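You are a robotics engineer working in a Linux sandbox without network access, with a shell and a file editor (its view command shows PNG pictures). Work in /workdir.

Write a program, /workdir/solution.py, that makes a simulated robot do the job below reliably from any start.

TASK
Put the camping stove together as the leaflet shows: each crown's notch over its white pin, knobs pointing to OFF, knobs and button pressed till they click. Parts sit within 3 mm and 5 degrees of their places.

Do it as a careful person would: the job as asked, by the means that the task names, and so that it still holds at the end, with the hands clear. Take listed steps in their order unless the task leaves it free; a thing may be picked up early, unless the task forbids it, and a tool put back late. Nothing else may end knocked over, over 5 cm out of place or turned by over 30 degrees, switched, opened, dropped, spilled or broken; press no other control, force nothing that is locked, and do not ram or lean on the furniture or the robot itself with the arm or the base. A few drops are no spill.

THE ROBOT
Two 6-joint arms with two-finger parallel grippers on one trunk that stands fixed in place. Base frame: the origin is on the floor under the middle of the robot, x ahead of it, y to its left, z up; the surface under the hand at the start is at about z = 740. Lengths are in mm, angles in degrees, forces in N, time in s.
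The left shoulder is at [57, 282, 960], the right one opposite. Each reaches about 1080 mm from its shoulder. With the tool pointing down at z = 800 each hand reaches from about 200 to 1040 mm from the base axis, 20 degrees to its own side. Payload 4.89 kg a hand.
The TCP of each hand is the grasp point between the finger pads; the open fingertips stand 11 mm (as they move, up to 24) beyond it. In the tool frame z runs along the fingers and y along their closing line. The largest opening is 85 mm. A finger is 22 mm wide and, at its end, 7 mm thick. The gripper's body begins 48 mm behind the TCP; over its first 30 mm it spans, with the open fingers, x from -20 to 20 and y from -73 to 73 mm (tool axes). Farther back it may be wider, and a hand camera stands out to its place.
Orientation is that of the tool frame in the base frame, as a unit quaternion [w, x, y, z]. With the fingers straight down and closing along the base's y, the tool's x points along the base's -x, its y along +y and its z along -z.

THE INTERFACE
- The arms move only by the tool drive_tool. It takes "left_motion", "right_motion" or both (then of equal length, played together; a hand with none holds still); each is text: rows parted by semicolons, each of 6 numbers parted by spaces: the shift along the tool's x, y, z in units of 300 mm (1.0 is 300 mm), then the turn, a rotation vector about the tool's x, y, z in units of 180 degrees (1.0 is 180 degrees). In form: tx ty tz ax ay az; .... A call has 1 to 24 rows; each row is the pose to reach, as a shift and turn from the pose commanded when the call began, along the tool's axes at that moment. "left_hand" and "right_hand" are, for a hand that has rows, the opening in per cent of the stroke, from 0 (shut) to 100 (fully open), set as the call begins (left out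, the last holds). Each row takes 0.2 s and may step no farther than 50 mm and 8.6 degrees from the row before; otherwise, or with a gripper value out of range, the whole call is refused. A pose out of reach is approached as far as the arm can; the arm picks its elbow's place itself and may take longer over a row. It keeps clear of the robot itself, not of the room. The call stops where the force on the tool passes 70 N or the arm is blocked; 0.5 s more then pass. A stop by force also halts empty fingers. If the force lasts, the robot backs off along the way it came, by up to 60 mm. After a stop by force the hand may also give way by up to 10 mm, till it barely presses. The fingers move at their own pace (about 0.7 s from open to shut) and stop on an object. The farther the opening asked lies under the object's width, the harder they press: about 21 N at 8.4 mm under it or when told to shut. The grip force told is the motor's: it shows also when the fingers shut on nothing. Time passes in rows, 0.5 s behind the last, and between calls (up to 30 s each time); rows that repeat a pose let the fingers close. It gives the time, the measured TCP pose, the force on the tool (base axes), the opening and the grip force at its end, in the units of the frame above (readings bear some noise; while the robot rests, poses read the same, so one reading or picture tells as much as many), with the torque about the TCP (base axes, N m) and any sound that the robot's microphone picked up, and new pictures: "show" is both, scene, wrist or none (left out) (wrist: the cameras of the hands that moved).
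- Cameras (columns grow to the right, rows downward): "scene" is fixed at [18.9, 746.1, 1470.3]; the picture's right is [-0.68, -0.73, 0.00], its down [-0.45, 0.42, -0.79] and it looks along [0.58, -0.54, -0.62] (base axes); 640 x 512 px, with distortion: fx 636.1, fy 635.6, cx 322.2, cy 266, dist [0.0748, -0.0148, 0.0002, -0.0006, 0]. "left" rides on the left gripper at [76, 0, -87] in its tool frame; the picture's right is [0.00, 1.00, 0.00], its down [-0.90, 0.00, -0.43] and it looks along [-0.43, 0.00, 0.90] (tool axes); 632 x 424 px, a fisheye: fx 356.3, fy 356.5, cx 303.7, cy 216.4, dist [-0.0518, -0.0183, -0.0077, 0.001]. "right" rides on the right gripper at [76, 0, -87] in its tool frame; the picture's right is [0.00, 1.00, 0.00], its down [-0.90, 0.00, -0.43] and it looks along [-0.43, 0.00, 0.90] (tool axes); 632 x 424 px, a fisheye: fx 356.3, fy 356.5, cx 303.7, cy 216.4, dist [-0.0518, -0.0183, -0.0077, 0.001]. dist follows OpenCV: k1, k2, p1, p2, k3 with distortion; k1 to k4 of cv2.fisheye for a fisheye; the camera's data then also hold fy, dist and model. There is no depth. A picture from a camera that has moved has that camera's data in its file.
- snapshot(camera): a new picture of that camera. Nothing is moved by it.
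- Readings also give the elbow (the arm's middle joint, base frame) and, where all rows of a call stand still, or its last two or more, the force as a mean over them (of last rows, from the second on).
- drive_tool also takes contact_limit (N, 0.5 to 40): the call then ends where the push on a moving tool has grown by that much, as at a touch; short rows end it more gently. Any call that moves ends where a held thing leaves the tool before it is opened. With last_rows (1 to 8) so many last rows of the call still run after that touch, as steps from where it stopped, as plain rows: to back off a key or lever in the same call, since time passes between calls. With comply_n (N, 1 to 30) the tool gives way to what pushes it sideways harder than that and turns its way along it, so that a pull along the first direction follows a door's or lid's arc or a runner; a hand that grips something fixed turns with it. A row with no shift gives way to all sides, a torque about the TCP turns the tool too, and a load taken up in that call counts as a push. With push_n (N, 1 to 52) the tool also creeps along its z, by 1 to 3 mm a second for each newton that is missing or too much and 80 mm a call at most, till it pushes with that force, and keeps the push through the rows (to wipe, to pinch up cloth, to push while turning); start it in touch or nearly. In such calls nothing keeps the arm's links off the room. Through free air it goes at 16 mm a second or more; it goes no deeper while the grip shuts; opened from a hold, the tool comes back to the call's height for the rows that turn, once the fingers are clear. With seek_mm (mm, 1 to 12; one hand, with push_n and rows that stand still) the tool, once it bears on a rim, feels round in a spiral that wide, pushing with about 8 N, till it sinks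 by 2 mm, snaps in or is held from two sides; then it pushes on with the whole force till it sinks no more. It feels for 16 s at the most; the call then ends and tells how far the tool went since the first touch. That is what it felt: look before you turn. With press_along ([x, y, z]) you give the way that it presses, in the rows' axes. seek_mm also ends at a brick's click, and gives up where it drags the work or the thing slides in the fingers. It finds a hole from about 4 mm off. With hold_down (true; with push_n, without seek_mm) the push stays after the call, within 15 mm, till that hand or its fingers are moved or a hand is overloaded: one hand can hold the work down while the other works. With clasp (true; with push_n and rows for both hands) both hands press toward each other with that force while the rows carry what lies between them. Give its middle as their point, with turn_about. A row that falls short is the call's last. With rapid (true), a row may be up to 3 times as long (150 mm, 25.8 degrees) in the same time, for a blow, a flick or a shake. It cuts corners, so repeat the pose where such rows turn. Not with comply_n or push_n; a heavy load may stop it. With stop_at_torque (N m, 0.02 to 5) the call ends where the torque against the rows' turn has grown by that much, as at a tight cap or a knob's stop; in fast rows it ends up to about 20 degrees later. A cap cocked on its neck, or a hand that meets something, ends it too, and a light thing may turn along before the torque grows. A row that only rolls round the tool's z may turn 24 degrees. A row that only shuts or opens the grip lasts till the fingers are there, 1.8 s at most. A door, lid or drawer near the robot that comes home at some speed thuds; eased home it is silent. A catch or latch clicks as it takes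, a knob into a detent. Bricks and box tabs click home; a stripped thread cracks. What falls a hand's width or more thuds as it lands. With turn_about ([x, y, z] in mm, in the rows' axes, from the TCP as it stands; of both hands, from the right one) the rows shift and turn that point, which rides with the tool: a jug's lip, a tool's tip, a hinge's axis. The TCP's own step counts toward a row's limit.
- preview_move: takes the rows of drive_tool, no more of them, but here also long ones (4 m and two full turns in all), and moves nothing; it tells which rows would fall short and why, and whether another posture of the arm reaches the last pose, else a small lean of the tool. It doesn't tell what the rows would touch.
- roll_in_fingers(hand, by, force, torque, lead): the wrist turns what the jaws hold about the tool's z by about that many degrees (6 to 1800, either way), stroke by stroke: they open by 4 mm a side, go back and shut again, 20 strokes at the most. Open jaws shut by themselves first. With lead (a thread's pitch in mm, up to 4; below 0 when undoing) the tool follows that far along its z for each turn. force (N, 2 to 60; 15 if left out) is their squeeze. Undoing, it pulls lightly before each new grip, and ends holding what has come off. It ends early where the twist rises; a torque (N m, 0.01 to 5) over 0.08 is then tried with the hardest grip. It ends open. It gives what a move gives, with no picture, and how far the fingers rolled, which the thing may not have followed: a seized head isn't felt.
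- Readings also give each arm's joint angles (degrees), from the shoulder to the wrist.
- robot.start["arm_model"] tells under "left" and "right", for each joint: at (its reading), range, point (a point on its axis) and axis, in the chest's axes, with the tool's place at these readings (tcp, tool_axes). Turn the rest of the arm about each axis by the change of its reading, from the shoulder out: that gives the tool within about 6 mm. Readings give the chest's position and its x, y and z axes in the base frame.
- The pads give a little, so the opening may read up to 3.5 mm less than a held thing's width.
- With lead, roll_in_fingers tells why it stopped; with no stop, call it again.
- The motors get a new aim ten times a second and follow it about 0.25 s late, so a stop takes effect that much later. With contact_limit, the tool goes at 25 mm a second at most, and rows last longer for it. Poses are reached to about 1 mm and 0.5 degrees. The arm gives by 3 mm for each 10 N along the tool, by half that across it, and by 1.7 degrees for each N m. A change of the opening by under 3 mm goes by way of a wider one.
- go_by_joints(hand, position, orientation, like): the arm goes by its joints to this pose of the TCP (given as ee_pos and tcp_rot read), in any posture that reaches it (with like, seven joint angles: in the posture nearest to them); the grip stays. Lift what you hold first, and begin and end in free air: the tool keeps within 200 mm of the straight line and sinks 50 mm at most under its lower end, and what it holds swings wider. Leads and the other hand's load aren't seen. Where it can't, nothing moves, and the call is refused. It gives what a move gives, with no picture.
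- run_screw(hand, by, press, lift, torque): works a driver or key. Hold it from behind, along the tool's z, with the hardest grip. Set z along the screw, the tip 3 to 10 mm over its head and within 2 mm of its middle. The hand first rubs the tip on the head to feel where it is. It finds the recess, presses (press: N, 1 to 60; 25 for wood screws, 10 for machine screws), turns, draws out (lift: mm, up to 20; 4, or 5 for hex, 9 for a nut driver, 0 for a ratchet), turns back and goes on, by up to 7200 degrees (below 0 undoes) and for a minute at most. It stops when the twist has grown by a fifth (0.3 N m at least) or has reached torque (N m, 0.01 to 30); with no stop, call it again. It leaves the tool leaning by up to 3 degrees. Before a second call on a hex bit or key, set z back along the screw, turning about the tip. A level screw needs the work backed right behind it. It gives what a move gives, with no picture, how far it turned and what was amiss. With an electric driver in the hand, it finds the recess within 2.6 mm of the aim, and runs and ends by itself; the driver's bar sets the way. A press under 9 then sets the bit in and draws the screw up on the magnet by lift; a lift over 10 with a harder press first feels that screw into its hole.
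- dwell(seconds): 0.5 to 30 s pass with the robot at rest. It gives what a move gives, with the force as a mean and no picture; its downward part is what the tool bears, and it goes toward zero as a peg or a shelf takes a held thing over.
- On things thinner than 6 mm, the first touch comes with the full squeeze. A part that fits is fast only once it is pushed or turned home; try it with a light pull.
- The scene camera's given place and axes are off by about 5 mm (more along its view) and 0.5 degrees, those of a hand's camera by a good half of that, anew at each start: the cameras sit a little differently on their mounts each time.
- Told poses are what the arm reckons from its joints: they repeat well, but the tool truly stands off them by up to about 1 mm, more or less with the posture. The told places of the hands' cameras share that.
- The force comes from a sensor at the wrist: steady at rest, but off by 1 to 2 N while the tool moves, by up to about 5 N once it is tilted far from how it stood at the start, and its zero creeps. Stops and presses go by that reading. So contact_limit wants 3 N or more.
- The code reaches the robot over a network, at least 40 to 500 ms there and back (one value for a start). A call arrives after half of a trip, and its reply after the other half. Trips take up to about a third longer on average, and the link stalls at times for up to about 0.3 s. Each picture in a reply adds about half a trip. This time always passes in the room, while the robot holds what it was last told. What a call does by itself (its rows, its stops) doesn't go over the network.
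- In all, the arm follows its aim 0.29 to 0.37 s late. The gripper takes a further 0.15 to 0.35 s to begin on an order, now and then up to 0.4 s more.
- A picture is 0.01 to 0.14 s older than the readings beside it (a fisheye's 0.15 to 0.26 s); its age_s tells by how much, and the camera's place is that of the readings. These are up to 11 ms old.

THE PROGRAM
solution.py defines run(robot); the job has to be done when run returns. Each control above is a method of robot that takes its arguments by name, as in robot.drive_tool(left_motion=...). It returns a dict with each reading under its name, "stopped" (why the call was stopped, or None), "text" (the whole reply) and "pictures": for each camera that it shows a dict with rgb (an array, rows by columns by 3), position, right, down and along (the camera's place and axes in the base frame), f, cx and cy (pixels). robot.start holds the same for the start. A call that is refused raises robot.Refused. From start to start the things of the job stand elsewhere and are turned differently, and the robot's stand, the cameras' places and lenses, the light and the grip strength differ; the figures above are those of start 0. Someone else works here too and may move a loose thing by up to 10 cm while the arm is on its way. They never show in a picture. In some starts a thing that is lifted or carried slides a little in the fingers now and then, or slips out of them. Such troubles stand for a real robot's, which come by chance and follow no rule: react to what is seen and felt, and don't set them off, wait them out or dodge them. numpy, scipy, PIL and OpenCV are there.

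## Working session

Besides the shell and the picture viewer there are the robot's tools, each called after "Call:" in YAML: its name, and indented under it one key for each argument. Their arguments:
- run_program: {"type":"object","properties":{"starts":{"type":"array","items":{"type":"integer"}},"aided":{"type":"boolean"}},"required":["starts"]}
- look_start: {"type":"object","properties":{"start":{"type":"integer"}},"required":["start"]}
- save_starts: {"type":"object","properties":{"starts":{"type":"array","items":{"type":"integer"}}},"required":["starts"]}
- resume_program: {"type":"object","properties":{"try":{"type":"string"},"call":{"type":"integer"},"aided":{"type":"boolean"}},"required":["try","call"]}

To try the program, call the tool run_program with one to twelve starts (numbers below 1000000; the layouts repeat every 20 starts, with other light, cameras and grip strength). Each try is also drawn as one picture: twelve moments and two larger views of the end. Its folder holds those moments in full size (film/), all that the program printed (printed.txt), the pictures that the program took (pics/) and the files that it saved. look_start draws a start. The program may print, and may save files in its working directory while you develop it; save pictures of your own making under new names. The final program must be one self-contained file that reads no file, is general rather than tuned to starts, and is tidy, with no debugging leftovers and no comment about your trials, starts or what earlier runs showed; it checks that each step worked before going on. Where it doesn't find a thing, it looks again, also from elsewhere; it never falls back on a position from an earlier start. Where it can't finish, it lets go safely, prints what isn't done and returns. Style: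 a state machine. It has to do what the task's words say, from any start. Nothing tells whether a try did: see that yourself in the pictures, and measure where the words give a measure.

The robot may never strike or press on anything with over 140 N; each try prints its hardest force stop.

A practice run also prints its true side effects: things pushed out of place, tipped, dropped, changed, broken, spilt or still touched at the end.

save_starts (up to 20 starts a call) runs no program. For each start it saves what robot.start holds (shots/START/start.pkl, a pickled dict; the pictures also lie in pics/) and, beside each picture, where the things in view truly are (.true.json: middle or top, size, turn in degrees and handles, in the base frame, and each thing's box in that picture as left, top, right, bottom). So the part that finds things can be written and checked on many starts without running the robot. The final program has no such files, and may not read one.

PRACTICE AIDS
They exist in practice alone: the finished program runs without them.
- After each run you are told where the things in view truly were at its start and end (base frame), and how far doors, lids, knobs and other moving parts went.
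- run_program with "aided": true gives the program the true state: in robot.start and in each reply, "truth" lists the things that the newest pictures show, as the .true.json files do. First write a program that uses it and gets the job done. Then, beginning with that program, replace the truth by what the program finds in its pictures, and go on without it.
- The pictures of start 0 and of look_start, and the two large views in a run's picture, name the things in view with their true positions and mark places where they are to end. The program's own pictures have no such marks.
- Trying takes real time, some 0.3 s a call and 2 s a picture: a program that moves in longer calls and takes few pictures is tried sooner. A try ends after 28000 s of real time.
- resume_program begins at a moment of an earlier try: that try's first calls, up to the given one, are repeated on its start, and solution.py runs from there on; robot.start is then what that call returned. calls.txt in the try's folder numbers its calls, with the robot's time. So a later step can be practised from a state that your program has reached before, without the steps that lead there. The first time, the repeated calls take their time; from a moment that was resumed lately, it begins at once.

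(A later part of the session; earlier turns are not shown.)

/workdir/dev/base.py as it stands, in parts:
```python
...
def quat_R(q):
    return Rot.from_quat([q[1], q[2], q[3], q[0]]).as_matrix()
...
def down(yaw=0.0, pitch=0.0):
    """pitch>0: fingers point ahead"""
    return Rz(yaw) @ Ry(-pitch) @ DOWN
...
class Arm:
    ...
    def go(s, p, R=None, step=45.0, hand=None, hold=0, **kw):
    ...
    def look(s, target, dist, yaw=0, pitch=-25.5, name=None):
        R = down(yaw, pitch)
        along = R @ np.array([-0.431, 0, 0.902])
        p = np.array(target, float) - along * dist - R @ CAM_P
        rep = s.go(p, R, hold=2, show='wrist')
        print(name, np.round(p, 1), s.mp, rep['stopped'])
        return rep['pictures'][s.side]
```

View /workdir/dev/m.png

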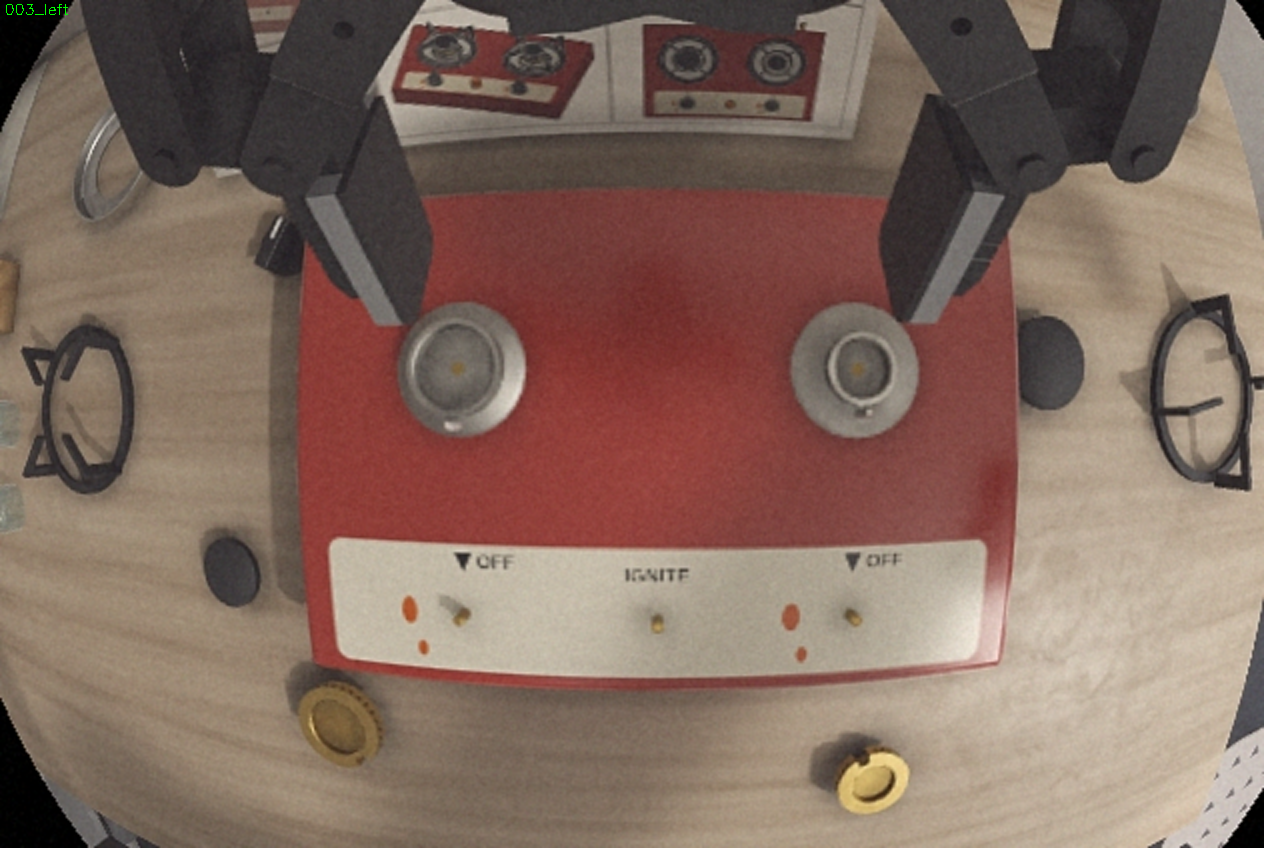

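View /workdir/dev/m2.png

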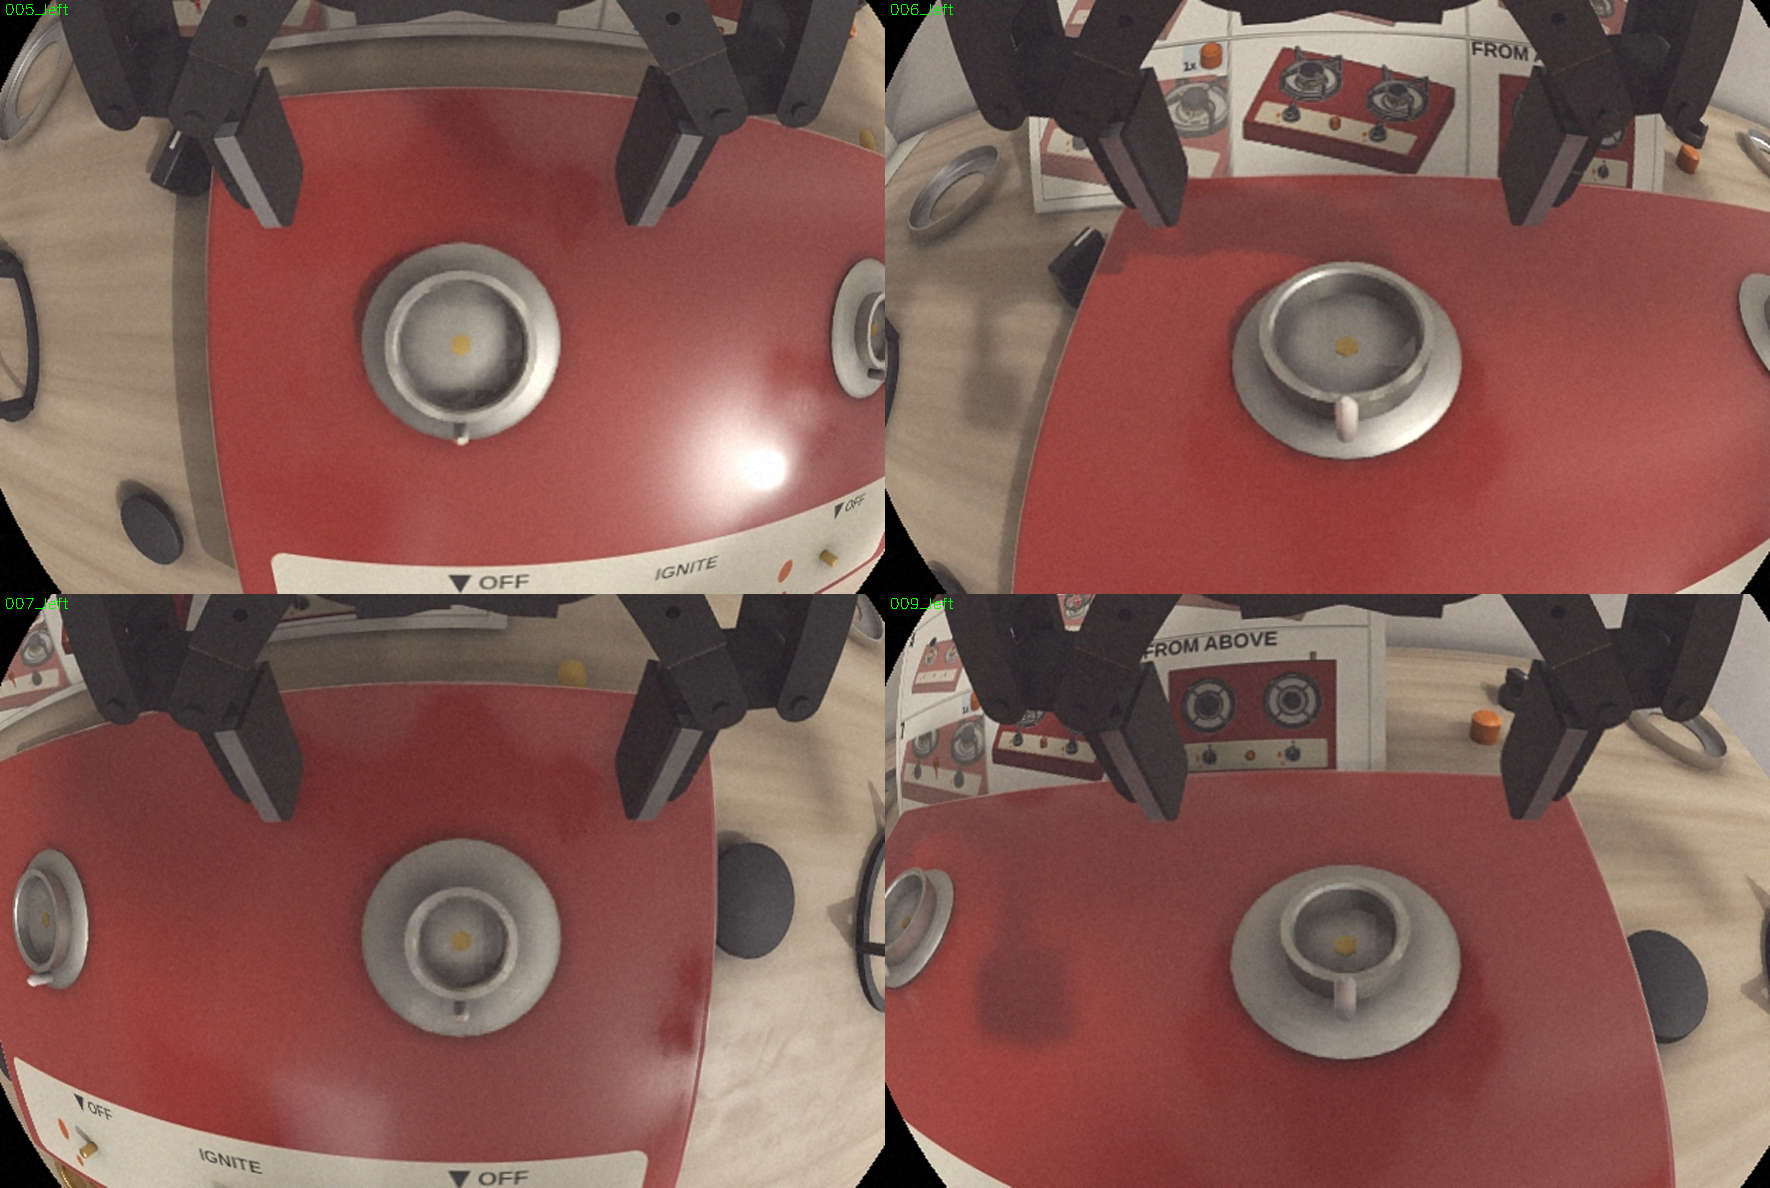

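View /workdir/dev/m3.png

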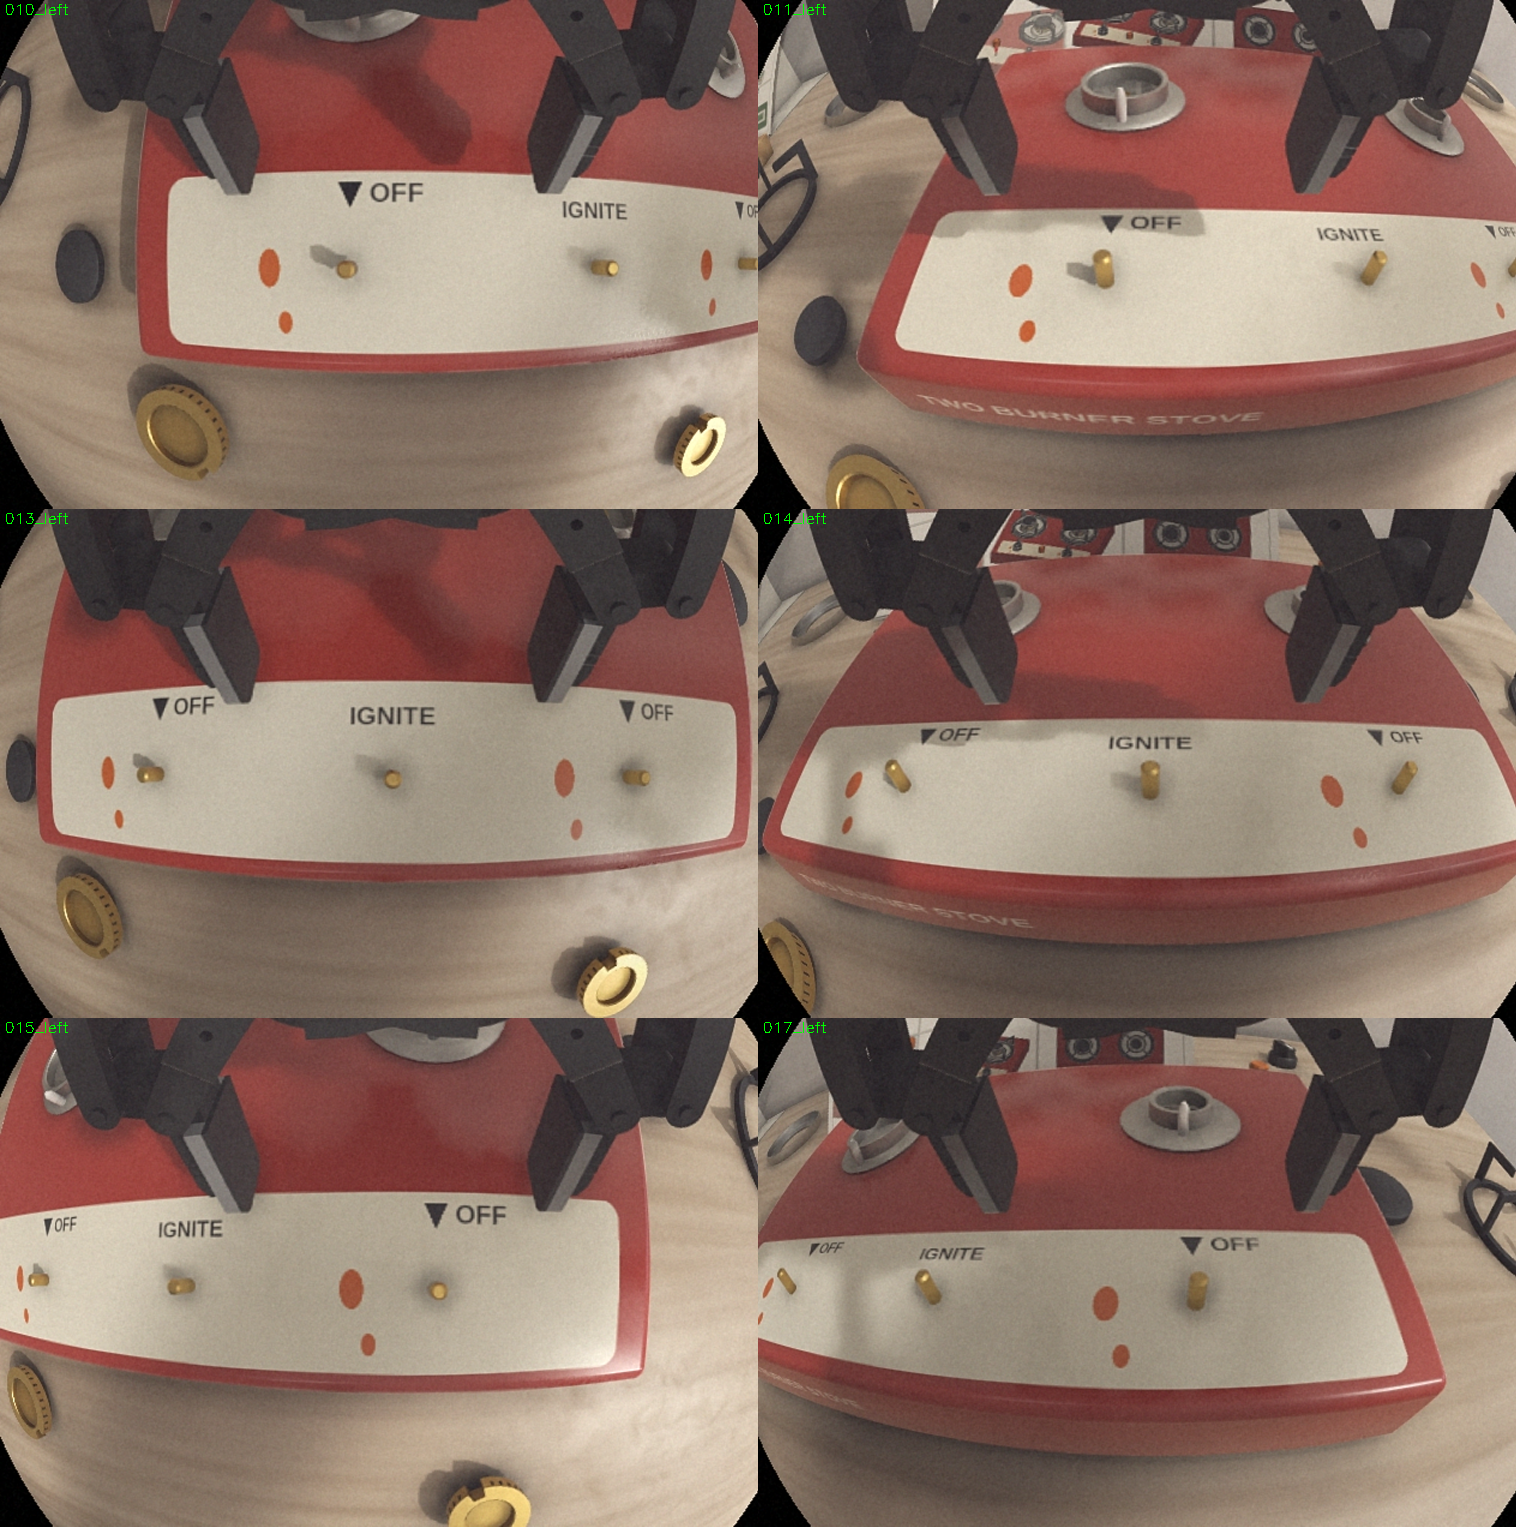

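View /workdir/dev/m4.png

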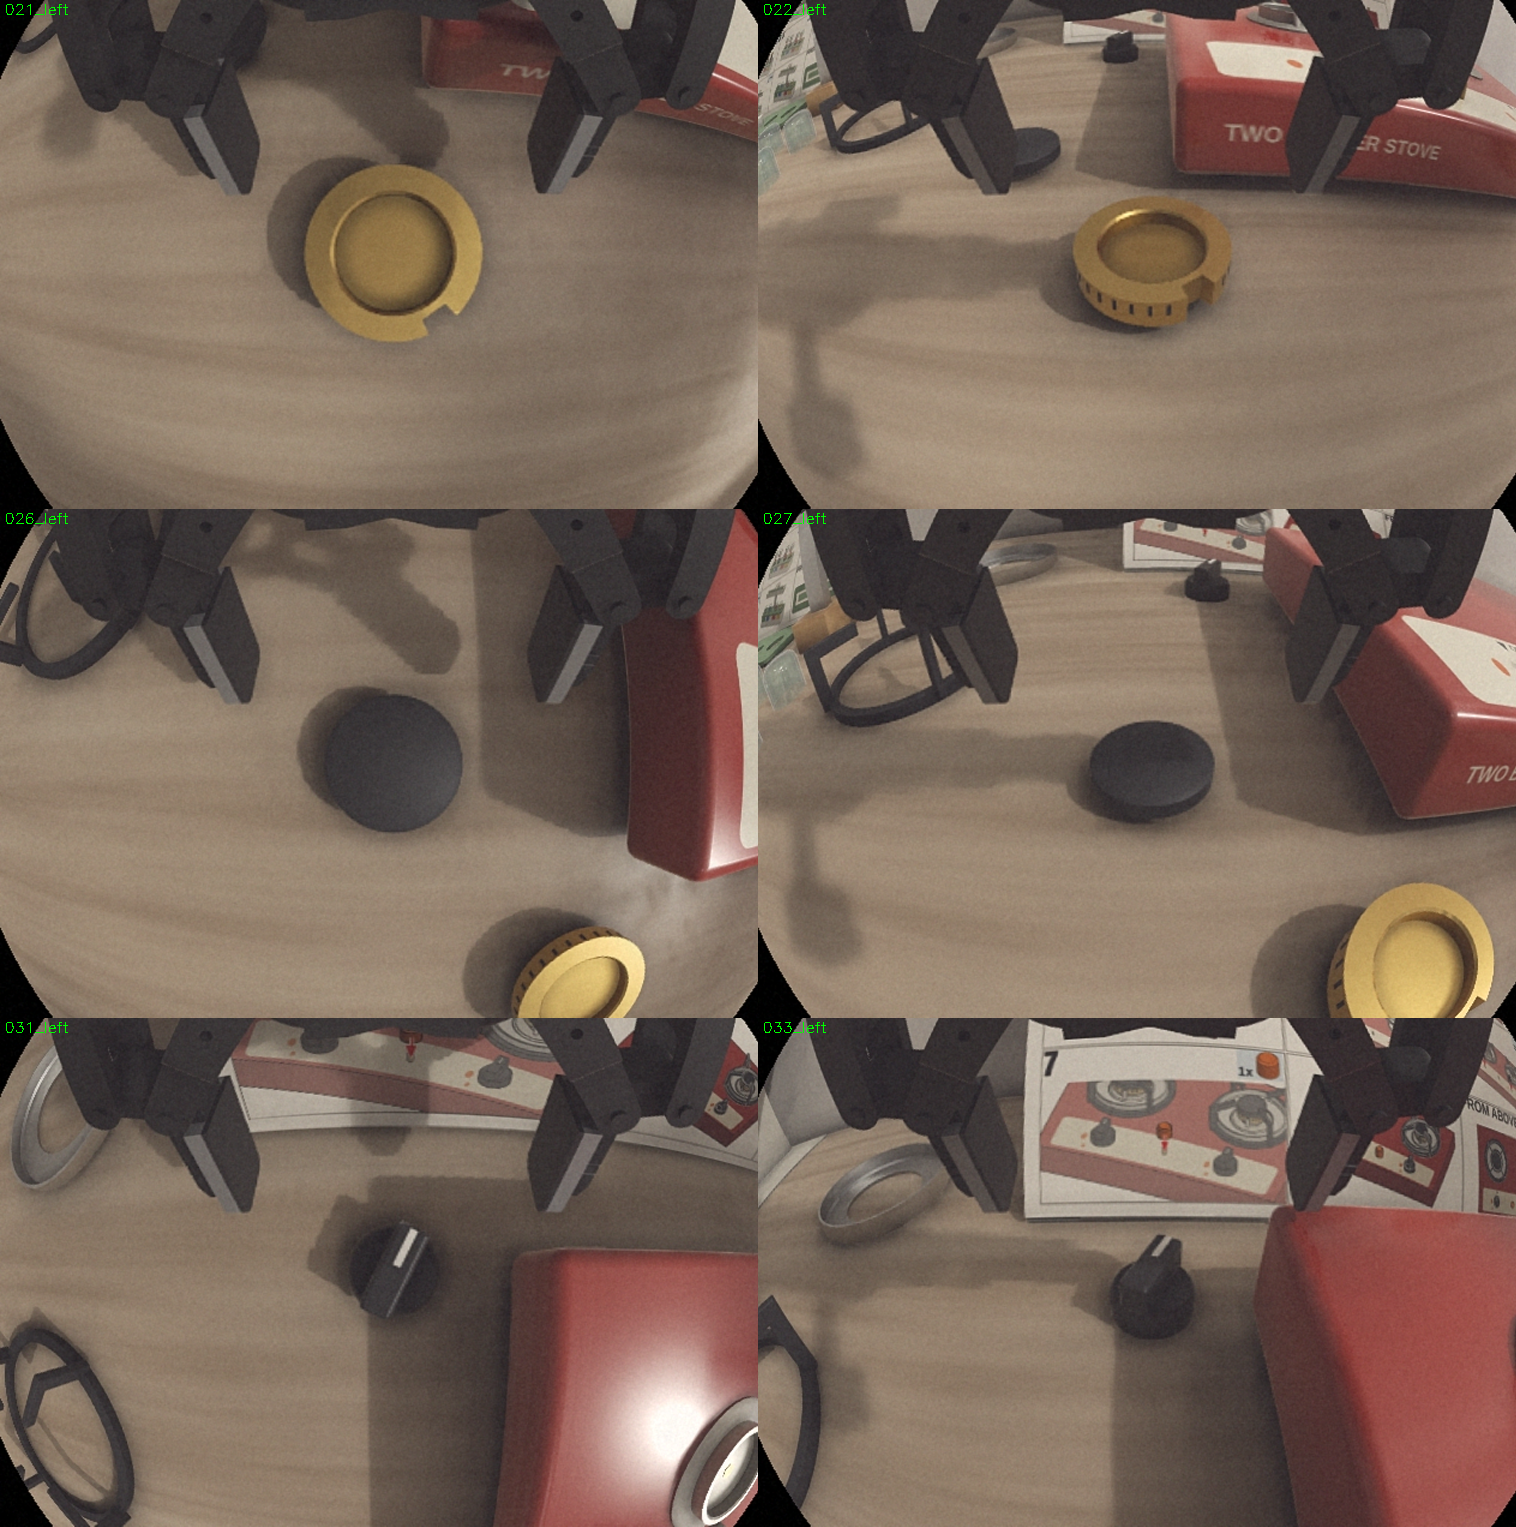

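View /workdir/dev/m5.png

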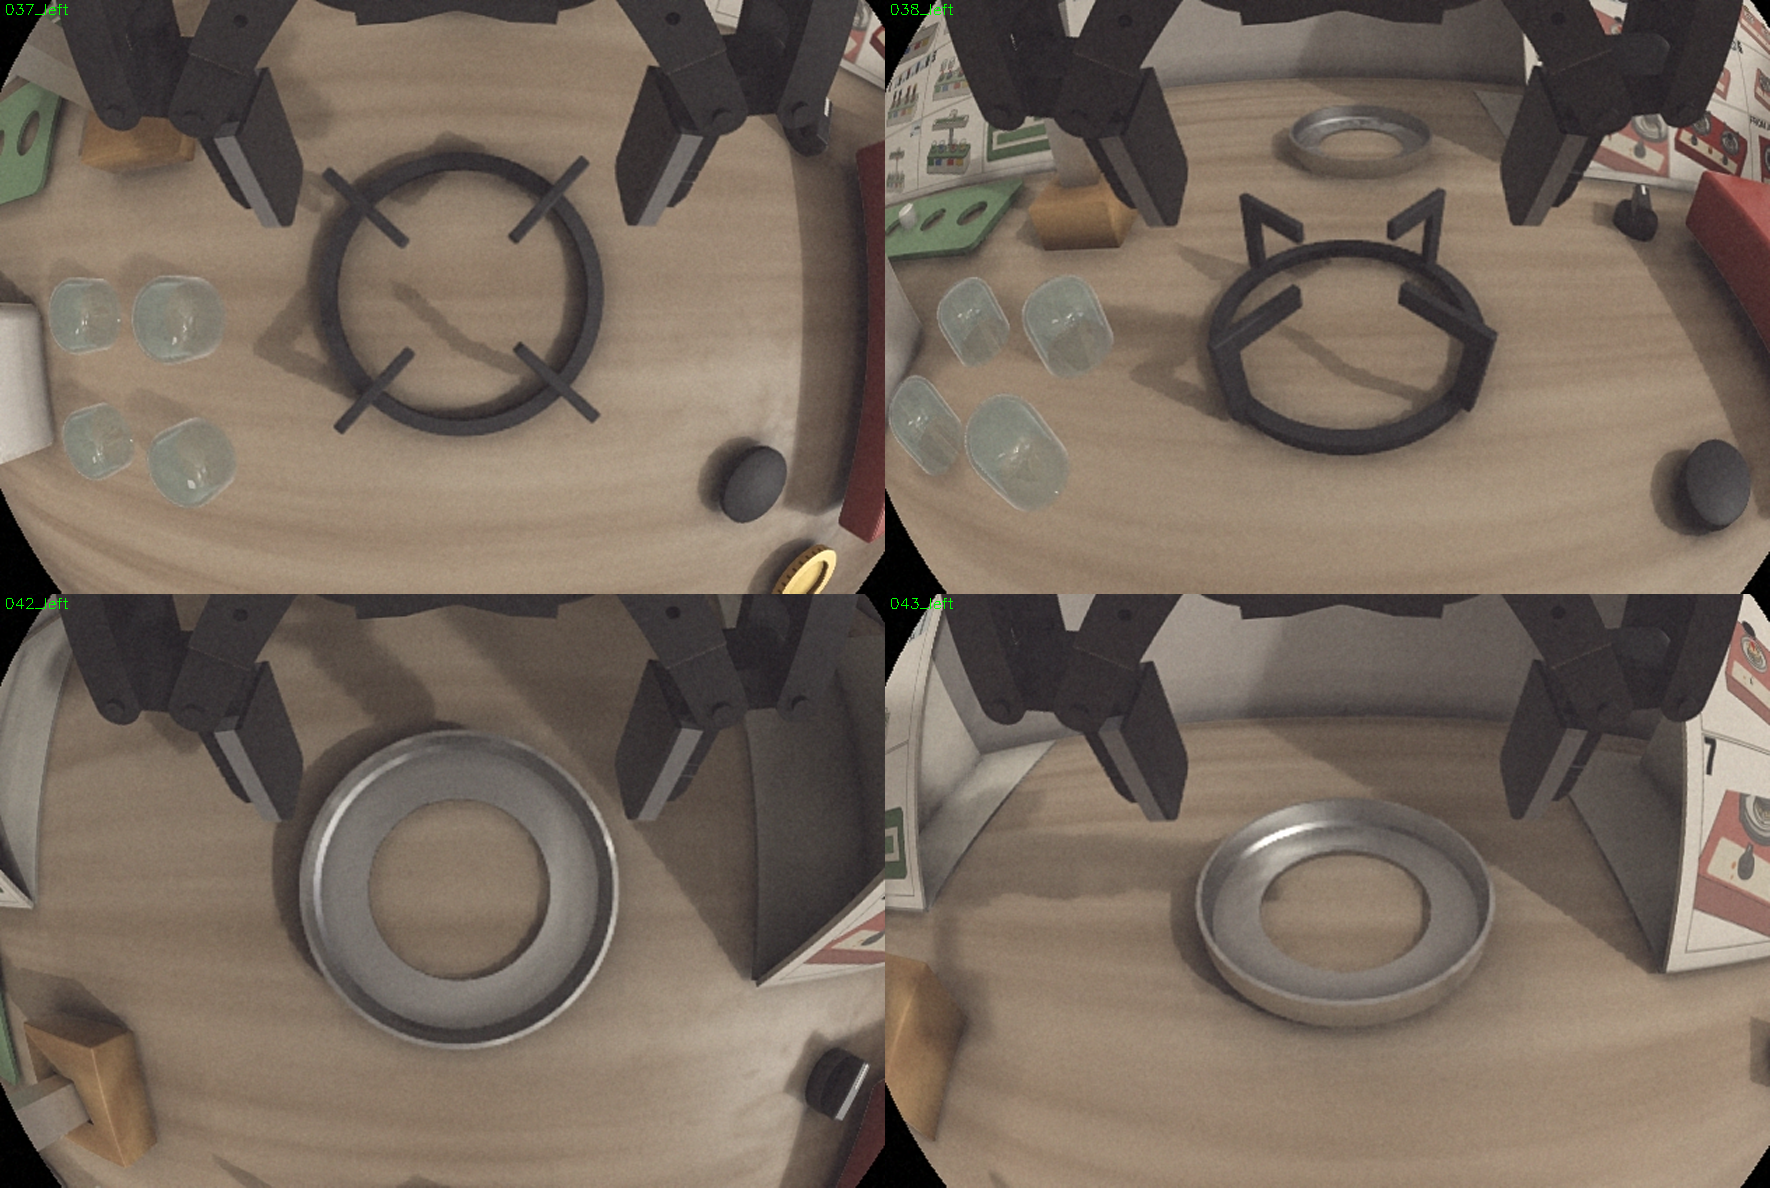

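View /workdir/runs/004_start3/film.png

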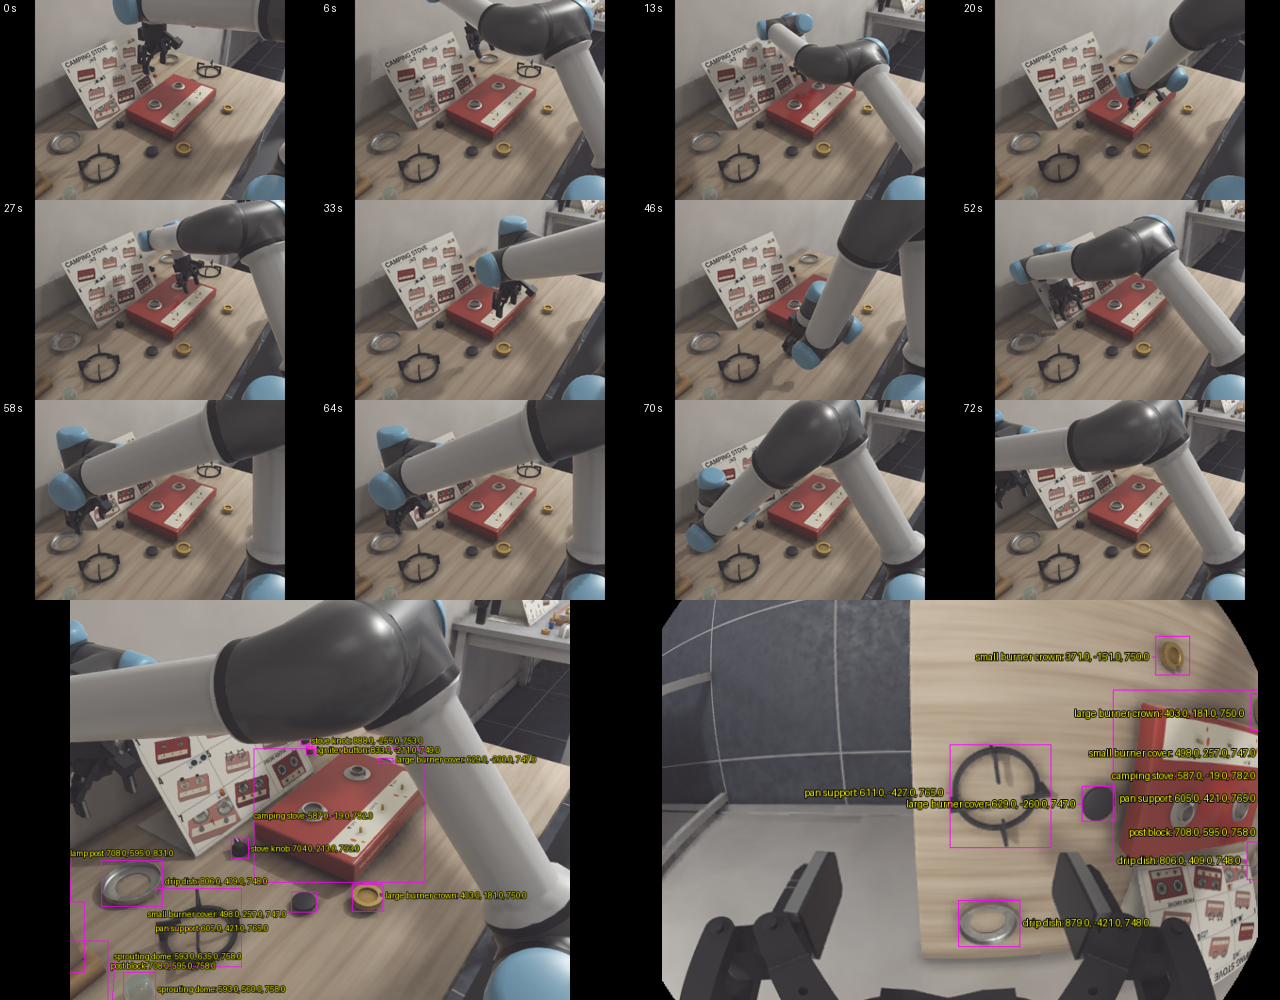

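```bash
cd /workdir; ls runs/004_start3/film; cat runs/004_start3/pics/005_left.json; python3 -c "import torch" ; python3 -c "import numba"; python3 -c "import matplotlib; print(matplotlib.__version__)"; python3 -V; pip list 2>/dev/null | head -40
```

```text
00_0s.png
01_6s.png
02_13s.png
03_20s.png
04_27s.png
05_33s.png
06_46s.png
07_52s.png
08_58s.png
09_64s.png
10_70s.png
11_72s.png
{"position": [633.5, 74.4, 960.5], "right": [0.0022, 1.0, -0.0024], "down": [1.0, -0.0022, 0.0023], "along": [0.0023, -0.0024, -1.0], "f": 356.3, "cx": 303.7, "cy": 216.4, "fy": 356.5, "dist": [-0.0518, -0.0183, -0.0077, 0.001], "model": "fisheye", "age_s": 0.212}Python 3.13.15Traceback (most recent call last):
  File "<string>", line 1, in <module>
    import torch
ModuleNotFoundError: No module named 'torch'
Traceback (most recent call last):
  File "<string>", line 1, in <module>
    import numba
ModuleNotFoundError: No module named 'numba'
Traceback (most recent call last):
  File "<string>", line 1, in <module>
    import matplotlib; print(matplotlib.__version__)
    ^^^^^^^^^^^^^^^^^
ModuleNotFoundError: No module named 'matplotlib'
```

```bash
cd /workdir; cat > dev/camvar.py <<'E'
import sys; sys.path.insert(0,'dev')
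from base import *
np.set_printoptions(precision=2,suppress=True,linewidth=200)
crops=[]
for s in range(20):
    st=pickle.load(open(f'shots/{s}/start.pkl','rb'))
    o=[]
    for h in ('left','right'):
        p=st['pictures'][h]; R=quat_R(st[h+'_tcp_rot']); t=np.array(st[h+'_ee_pos'])
        C=np.c_[p['right'],p['down'],p['along']]
        o+= [R.T@(p['position']-t), Rot.from_matrix(R.T@C@np.array([[0,-.9022,-.4313],[1,0,0],[0,-.4313,.9022]]).T).as_rotvec(degrees=True), p['f'],p['cx'],p['cy'],p['dist'][0]]
        crops.append(p['rgb'][:,:,::-1])
    print(s,*o)
m=np.median(np.array(crops),0).astype(np.uint8)
cv2.imwrite('dev/m.png',np.vstack([np.hstack([cv2.resize(c[250:,90:520],None,fx=1,fy=1) for c in crops[i:i+3]]) for i in range(0,18,3)]))
E
python3 dev/camvar.py
```

```text
0 [ 77.33  -0.97 -87.45] [0.05 0.11 0.01] 356.3 303.7 216.4 -0.0518 [ 76.7   0.1 -85.6] [ 0.05  0.03 -0.03] 356.3 303.7 216.4 -0.0518
1 [ 75.5   -1.05 -87.2 ] [-0.1   0.12 -0.08] 356.3 303.7 216.4 -0.0518 [ 76.2  -0.4 -85.7] [-0.12  0.11 -0.04] 356.3 303.7 216.4 -0.0518
2 [ 75.7  -1.  -87.3] [ 0.09 -0.02 -0.03] 356.3 303.7 216.4 -0.0518 [ 76.1  -0.5 -85.7] [ 0.08  0.01 -0.02] 356.3 303.7 216.4 -0.0518
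3 [ 77.7  -0.8 -87.3] [ 0.03 -0.04  0.02] 356.3 303.7 216.4 -0.0518 [ 76.43  -0.6  -86.05] [ 0.07 -0.04 -0.04] 356.3 303.7 216.4 -0.0518
4 [ 76.6   1.2 -87.6] [0.07 0.03 0.06] 356.3 303.7 216.4 -0.0518 [ 76.3   0.2 -85.7] [0.01 0.05 0.04] 356.3 303.7 216.4 -0.0518
5 [ 76.8  -0.8 -87.3] [-0.    0.05  0.13] 356.3 303.7 216.4 -0.0518 [ 76.53   0.   -85.95] [-0.02  0.07  0.11] 356.3 303.7 216.4 -0.0518
6 [ 77.4    0.98 -87.3 ] [0.06 0.06 0.15] 356.3 303.7 216.4 -0.0518 [ 77.03   0.5  -85.65] [0.1  0.15 0.07] 356.3 303.7 216.4 -0.0518
7 [ 77.53  -0.5  -87.56] [ 0.04  0.15 -0.01] 356.3 303.7 216.4 -0.0518 [ 76.8  -0.3 -85.6] [-0.02  0.08 -0.  ] 356.3 303.7 216.4 -0.0518
8 [ 76.9    0.75 -87.1 ] [-0.05  0.09  0.04] 356.3 303.7 216.4 -0.0518 [ 76.23   0.05 -86.35] [-0.05  0.14  0.06] 356.3 303.7 216.4 -0.0518
9 [ 75.93   1.2  -87.35] [-0.04  0.08 -0.08] 356.3 303.7 216.4 -0.0518 [ 76.03   0.35 -85.65] [-0.03  0.07  0.03] 356.3 303.7 216.4 -0.0518
10 [ 75.33  -0.55 -87.45] [0.03 0.08 0.1 ] 356.3 303.7 216.4 -0.0518 [ 76.   -0.4 -85.4] [0.05 0.01 0.  ] 356.3 303.7 216.4 -0.0518
11 [ 76.8   -0.95 -87.3 ] [-0.03  0.21  0.07] 356.3 303.7 216.4 -0.0518 [ 76.5  -0.3 -85.9] [-0.07  0.15 -0.02] 356.3 303.7 216.4 -0.0518
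12 [ 76.97   1.43 -87.54] [0.02 0.02 0.07] 356.3 303.7 216.4 -0.0518 [ 76.5   0.2 -85.6] [0.02 0.01 0.06] 356.3 303.7 216.4 -0.0518
13 [ 76.18  -1.15 -87.05] [ 0.06 -0.02 -0.05] 356.3 303.7 216.4 -0.0518 [ 76.6   -0.15 -85.7 ] [0.1  0.01 0.02] 356.3 303.7 216.4 -0.0518
14 [ 76.9  -0.6 -87.2] [ 0.   0.1 -0.1] 356.3 303.7 216.4 -0.0518 [ 76.6  -0.4 -85.7] [ 0.01  0.13 -0.08] 356.3 303.7 216.4 -0.0518
15 [ 77.2   -0.17 -87.2 ] [-0.03 -0.09  0.04] 356.3 303.7 216.4 -0.0518 [ 76.67  -0.03 -85.75] [ 0.06 -0.13  0.04] 356.3 303.7 216.4 -0.0518
16 [ 75.33   0.25 -87.35] [0.09 0.13 0.09] 356.3 303.7 216.4 -0.0518 [ 76.33  -0.2  -86.05] [0.02 0.1  0.04] 356.3 303.7 216.4 -0.0518
17 [ 77.2    0.65 -87.1 ] [-0.06  0.15 -0.1 ] 356.3 303.7 216.4 -0.0518 [ 76.33   0.   -85.95] [-0.06  0.17 -0.07] 356.3 303.7 216.4 -0.0518
18 [ 76.8   1.4 -87.1] [0.06 0.04 0.03] 356.3 303.7 216.4 -0.0518 [ 76.3   0.3 -85.7] [0.04 0.02 0.03] 356.3 303.7 216.4 -0.0518
19 [ 75.5  -1.  -87.2] [-0.15  0.11  0.  ] 356.3 303.7 216.4 -0.0518 [ 76.47  -0.12 -85.75] [-0.17  0.11  0.02] 356.3 303.7 216.4 -0.0518
```

View /workdir/dev/m.png

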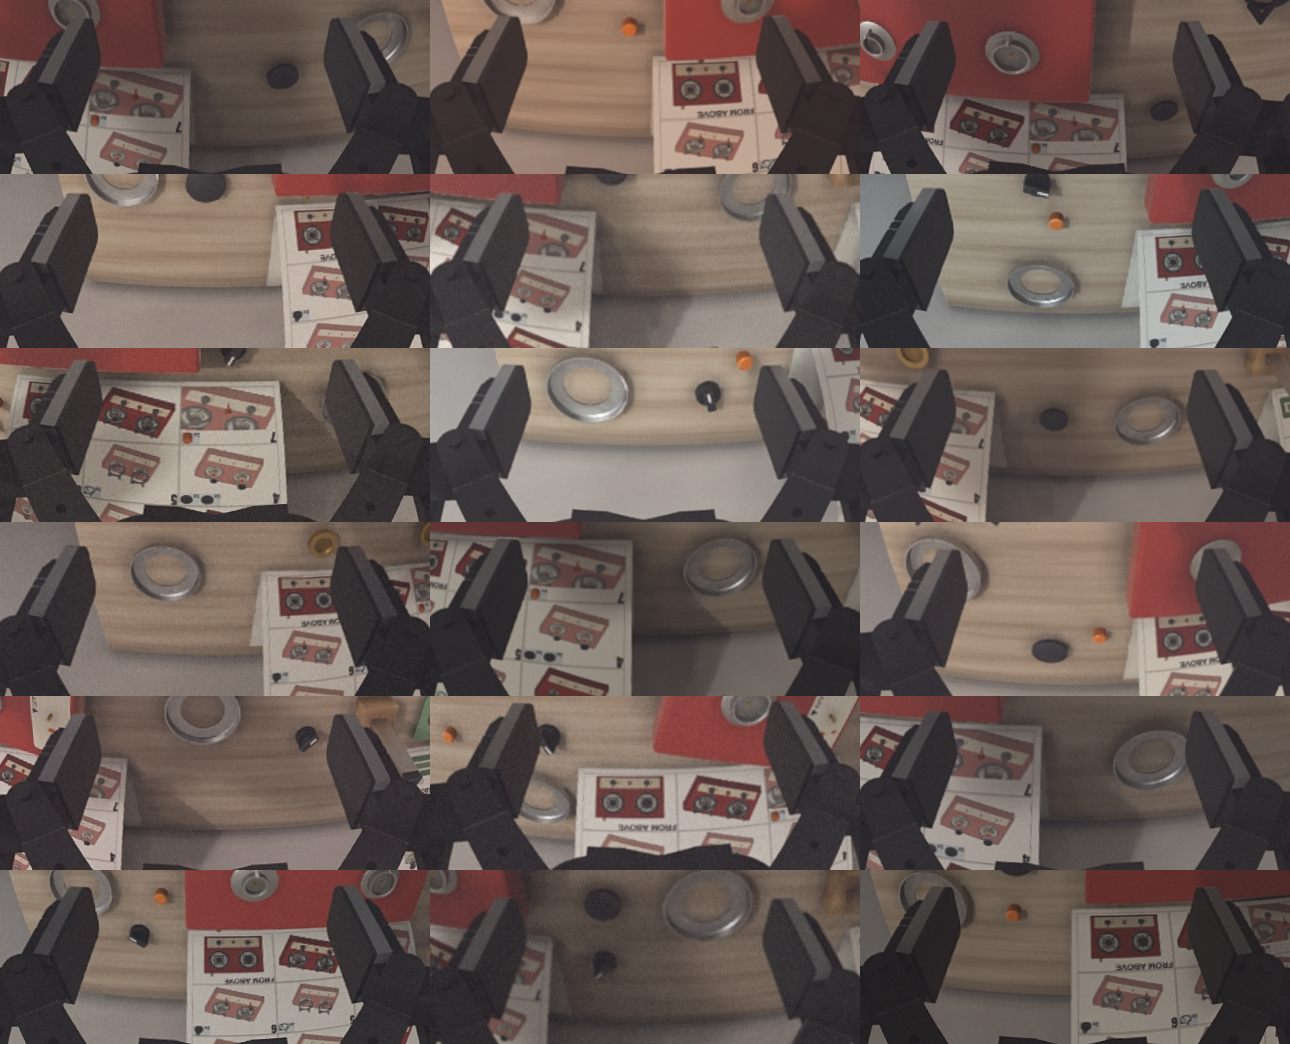

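```bash
cd /workdir; cat >> dev/base.py <<'E'

SHOTS=[]
def keep(rep, side, name):
    p=dict(rep['pictures'][side]); p['name']=name; p['side']=side
    p['tcp']=np.array(rep[side+'_ee_pos']); p['quat']=np.array(rep[side+'_tcp_rot']); p['opening']=rep[side+'_opening']
    p['joints']=rep[side+'_joint angles']; p['truth']=rep.get('truth')
    SHOTS.append(p); pickle.dump(SHOTS,open('shots.pkl','wb'))
E
sed -i "s/        return rep\['pictures'\]\[s.side\]/        keep(rep, s.side, name)\n        return rep['pictures'][s.side]/" dev/base.py
cat > dev/ex3.py <<'E'
def run(robot):
    L, Rr = Arm(robot, 'left'), Arm(robot, 'right')
    Rr.go([500,-550,1100])
    L.go([550,72,1100])
    c=[580,-20,800]
    for yaw,pitch in [(0,-25),(0,0),(-60,-10),(-120,-10),(-170,-10),(-90,-25),(0,-10),(60,-10),(110,-10)]:
        L.look(c, 290, yaw, pitch, 'stove')
    L.go([550,72,1000],down())
    for y in (75,-115):
        L.look([635,y,810], 170, 0, 35, 'burner')
    L.go([550,72,950],down())
    for y in (75,-20):
        L.look([505,y,810], 140, 0, 38, 'stem')
    L.go([550,72,950],down())
    L.look([505,75,810], 135, -90, 10, 'stem')
    L.look([505,75,810], 135, -170, 0, 'stem')
    L.go([550,72,1000],down(-90))
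    for n,c,d,yaw in [('crown',[403,181,750],150,-90),('cover',[498,257,750],160,-30),('supp',[605,421,765],190,0),('dish',[806,409,750],165,-20)]:
        L.go([c[0],c[1],950],down(yaw))
        L.look(c, d, yaw, 0, n)
        L.look(c, d, yaw, 45 if n!='dish' else 40, n)
        L.go([c[0],c[1],950],down(yaw))
    L.go([500,400,1100],down())
    for n,c,d,yaw in [('button',[833,-211,750],140,30),('knob',[888,-255,750],160,30),('coverL',[629,-260,750],170,10),('crownS',[371,-151,750],150,90)]:
        Rr.go([c[0]-30,c[1]-30,950],down(yaw))
        Rr.look(c, d, yaw, -10, n)
        Rr.look(c, d, yaw, 35 if n!='coverL' else 15, n)
        Rr.go([c[0]-30,c[1]-30,950],down(yaw))
E
cat dev/base.py dev/ex3.py > solution.py
```

```text
(no output)
```

Call:
run_program:
  starts: [3]
  aided: true

```text
start 3: the program ran to its end; ended at 129 s after 54 calls; force stops 0; side effects: none; picture: runs/005_start3/film.png
truly, at the start (base frame, mm): camping stove middle [595.0, -20.0, 782.0], turned -90.0 degrees; drip dish middle [806.0, 409.0, 748.0], turned 86.0 degrees; pan support middle [605.0, 421.0, 765.0], turned -178.0 degrees; large burner crown middle [403.0, 181.0, 750.0], turned -56.0 degrees; large burner cover middle [629.0, -260.0, 747.0], turned 88.0 degrees; drip dish middle [879.0, -421.0, 748.0], turned 75.0 degrees; pan support middle [611.0, -427.0, 765.0], turned 146.0 degrees; small burner crown middle [371.0, -151.0, 750.0], turned 115.0 degrees; small burner cover middle [498.0, 257.0, 747.0], turned 90.0 degrees; stove knob middle [704.0, 213.0, 753.0], turned -116.0 degrees; stove knob middle [888.0, -255.0, 753.0], turned 108.0 degrees; igniter button middle [833.0, -211.0, 749.0], turned 117.0 degrees; stove leaflet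 middle [860.0, 72.0, 873.0], turned -90.0 degrees
truly, at the end (base frame, mm): camping stove middle [595.0, -20.0, 782.0], turned -90.0 degrees; drip dish middle [806.0, 409.0, 748.0], turned 86.0 degrees; pan support middle [605.0, 421.0, 765.0], turned -178.0 degrees; large burner crown middle [403.0, 181.0, 750.0], turned -56.0 degrees; large burner cover middle [717.0, -261.0, 747.0], turned 86.0 degrees; drip dish middle [879.0, -421.0, 748.0], turned 75.0 degrees; pan support middle [611.0, -427.0, 765.0], turned 146.0 degrees; small burner crown middle [371.0, -151.0, 750.0], turned 115.0 degrees; small burner cover middle [498.0, 257.0, 747.0], turned 90.0 degrees; stove knob middle [704.0, 213.0, 753.0], turned -116.0 degrees; stove knob middle [888.0, -255.0, 753.0], turned 108.0 degrees; igniter button middle [833.0, -211.0, 749.0], turned 117.0 degrees; sprouting dome middle [518.0, 560.0, 758.0], turned 90.0 degrees; sprouting dome middle [593.0, 560.0, 758.0], turned 90.0 degrees; lamp post middle [708.0, 595.0, 831.0], turned -90.0 degrees; sprouting dome middle [593.0, 635.0, 758.0], turned 90.0 degrees
stove [609.4 -20.  978.9] [608.9 -20.  978.5] None
stove [531.  -20.  974.6] [530.4 -19.8 974.8] None
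stove [571.   -4.5 980.4] [571.1  -4.4 980.6] None
stove [589.   -4.5 980.4] [589.   -4.6 980.4] None
stove [597.7 -16.9 980.4] [597.2 -17.2 980.4] None
stove [580.  -49.4 978.9] [579.8 -49.3 979.2] None
stove [562.1 -20.  980.4] [561.6 -19.8 979.9] None
stove [571.  -35.5 980.4] [571.  -35.6 980.8] None
stove [586.1 -36.8 980.4] [585.4 -36.9 980.6] None
burner [599.2  75.  865.9] [598.6  74.8 865.9] None
burner [ 599.2 -115.   865.9] [ 598.6 -115.4  865.7] None
stem [493.2  75.  850.6] [492.5  74.9 850.7] None
stem [493.2 -20.  850.6] [492.6 -19.7 850.4] None
stem [505.   63.5 847.3] [504.4  64.1 847. ] None
stem [487.5  71.9 844.8] [487.4  72.  844.7] None
crown [403.  169.6 798.3] [402.8 170.  798.2] None
crown [403.  207.1 792.2] [402.9 207.8 792. ] None
cover [504.1 253.5 807.3] [503.9 253.6 807.3] None
cover [467.2 274.8 795.5] [467.1 275.2 796.1] None
supp [599.1 421.  849.4] [598.9 420.7 849.7] None
supp [541.2 421.  820.5] [540.9 420.9 820.7] None
dish [810.6 407.3 811.8] [810.3 407.6 811.5] None
dish [772.2 421.3 800.5] [772.  421.4 801. ] None
button [ 852.3 -199.9  786. ] [ 851.8 -200.5  785.3] None
button [ 824.6 -215.9  791.2] [ 824.1 -216.   791.2] None
knob [ 902.6 -246.6  805.2] [ 901.9 -247.5  804.6] None
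knob [ 864.5 -268.6  801. ] [ 863.8 -269.4  800.7] None
coverL [ 643.  -257.5  814.9] [ 642.6 -257.9  815. ] None
coverL [ 614.7 -262.5  814.8] [ 614.8 -263.3  814.9] None
crownS [ 371.  -131.4  795.6] [ 370.3 -132.5  795.8] None
crownS [ 371.  -169.4  796.1] [ 370.5 -170.2  796.7] None
```

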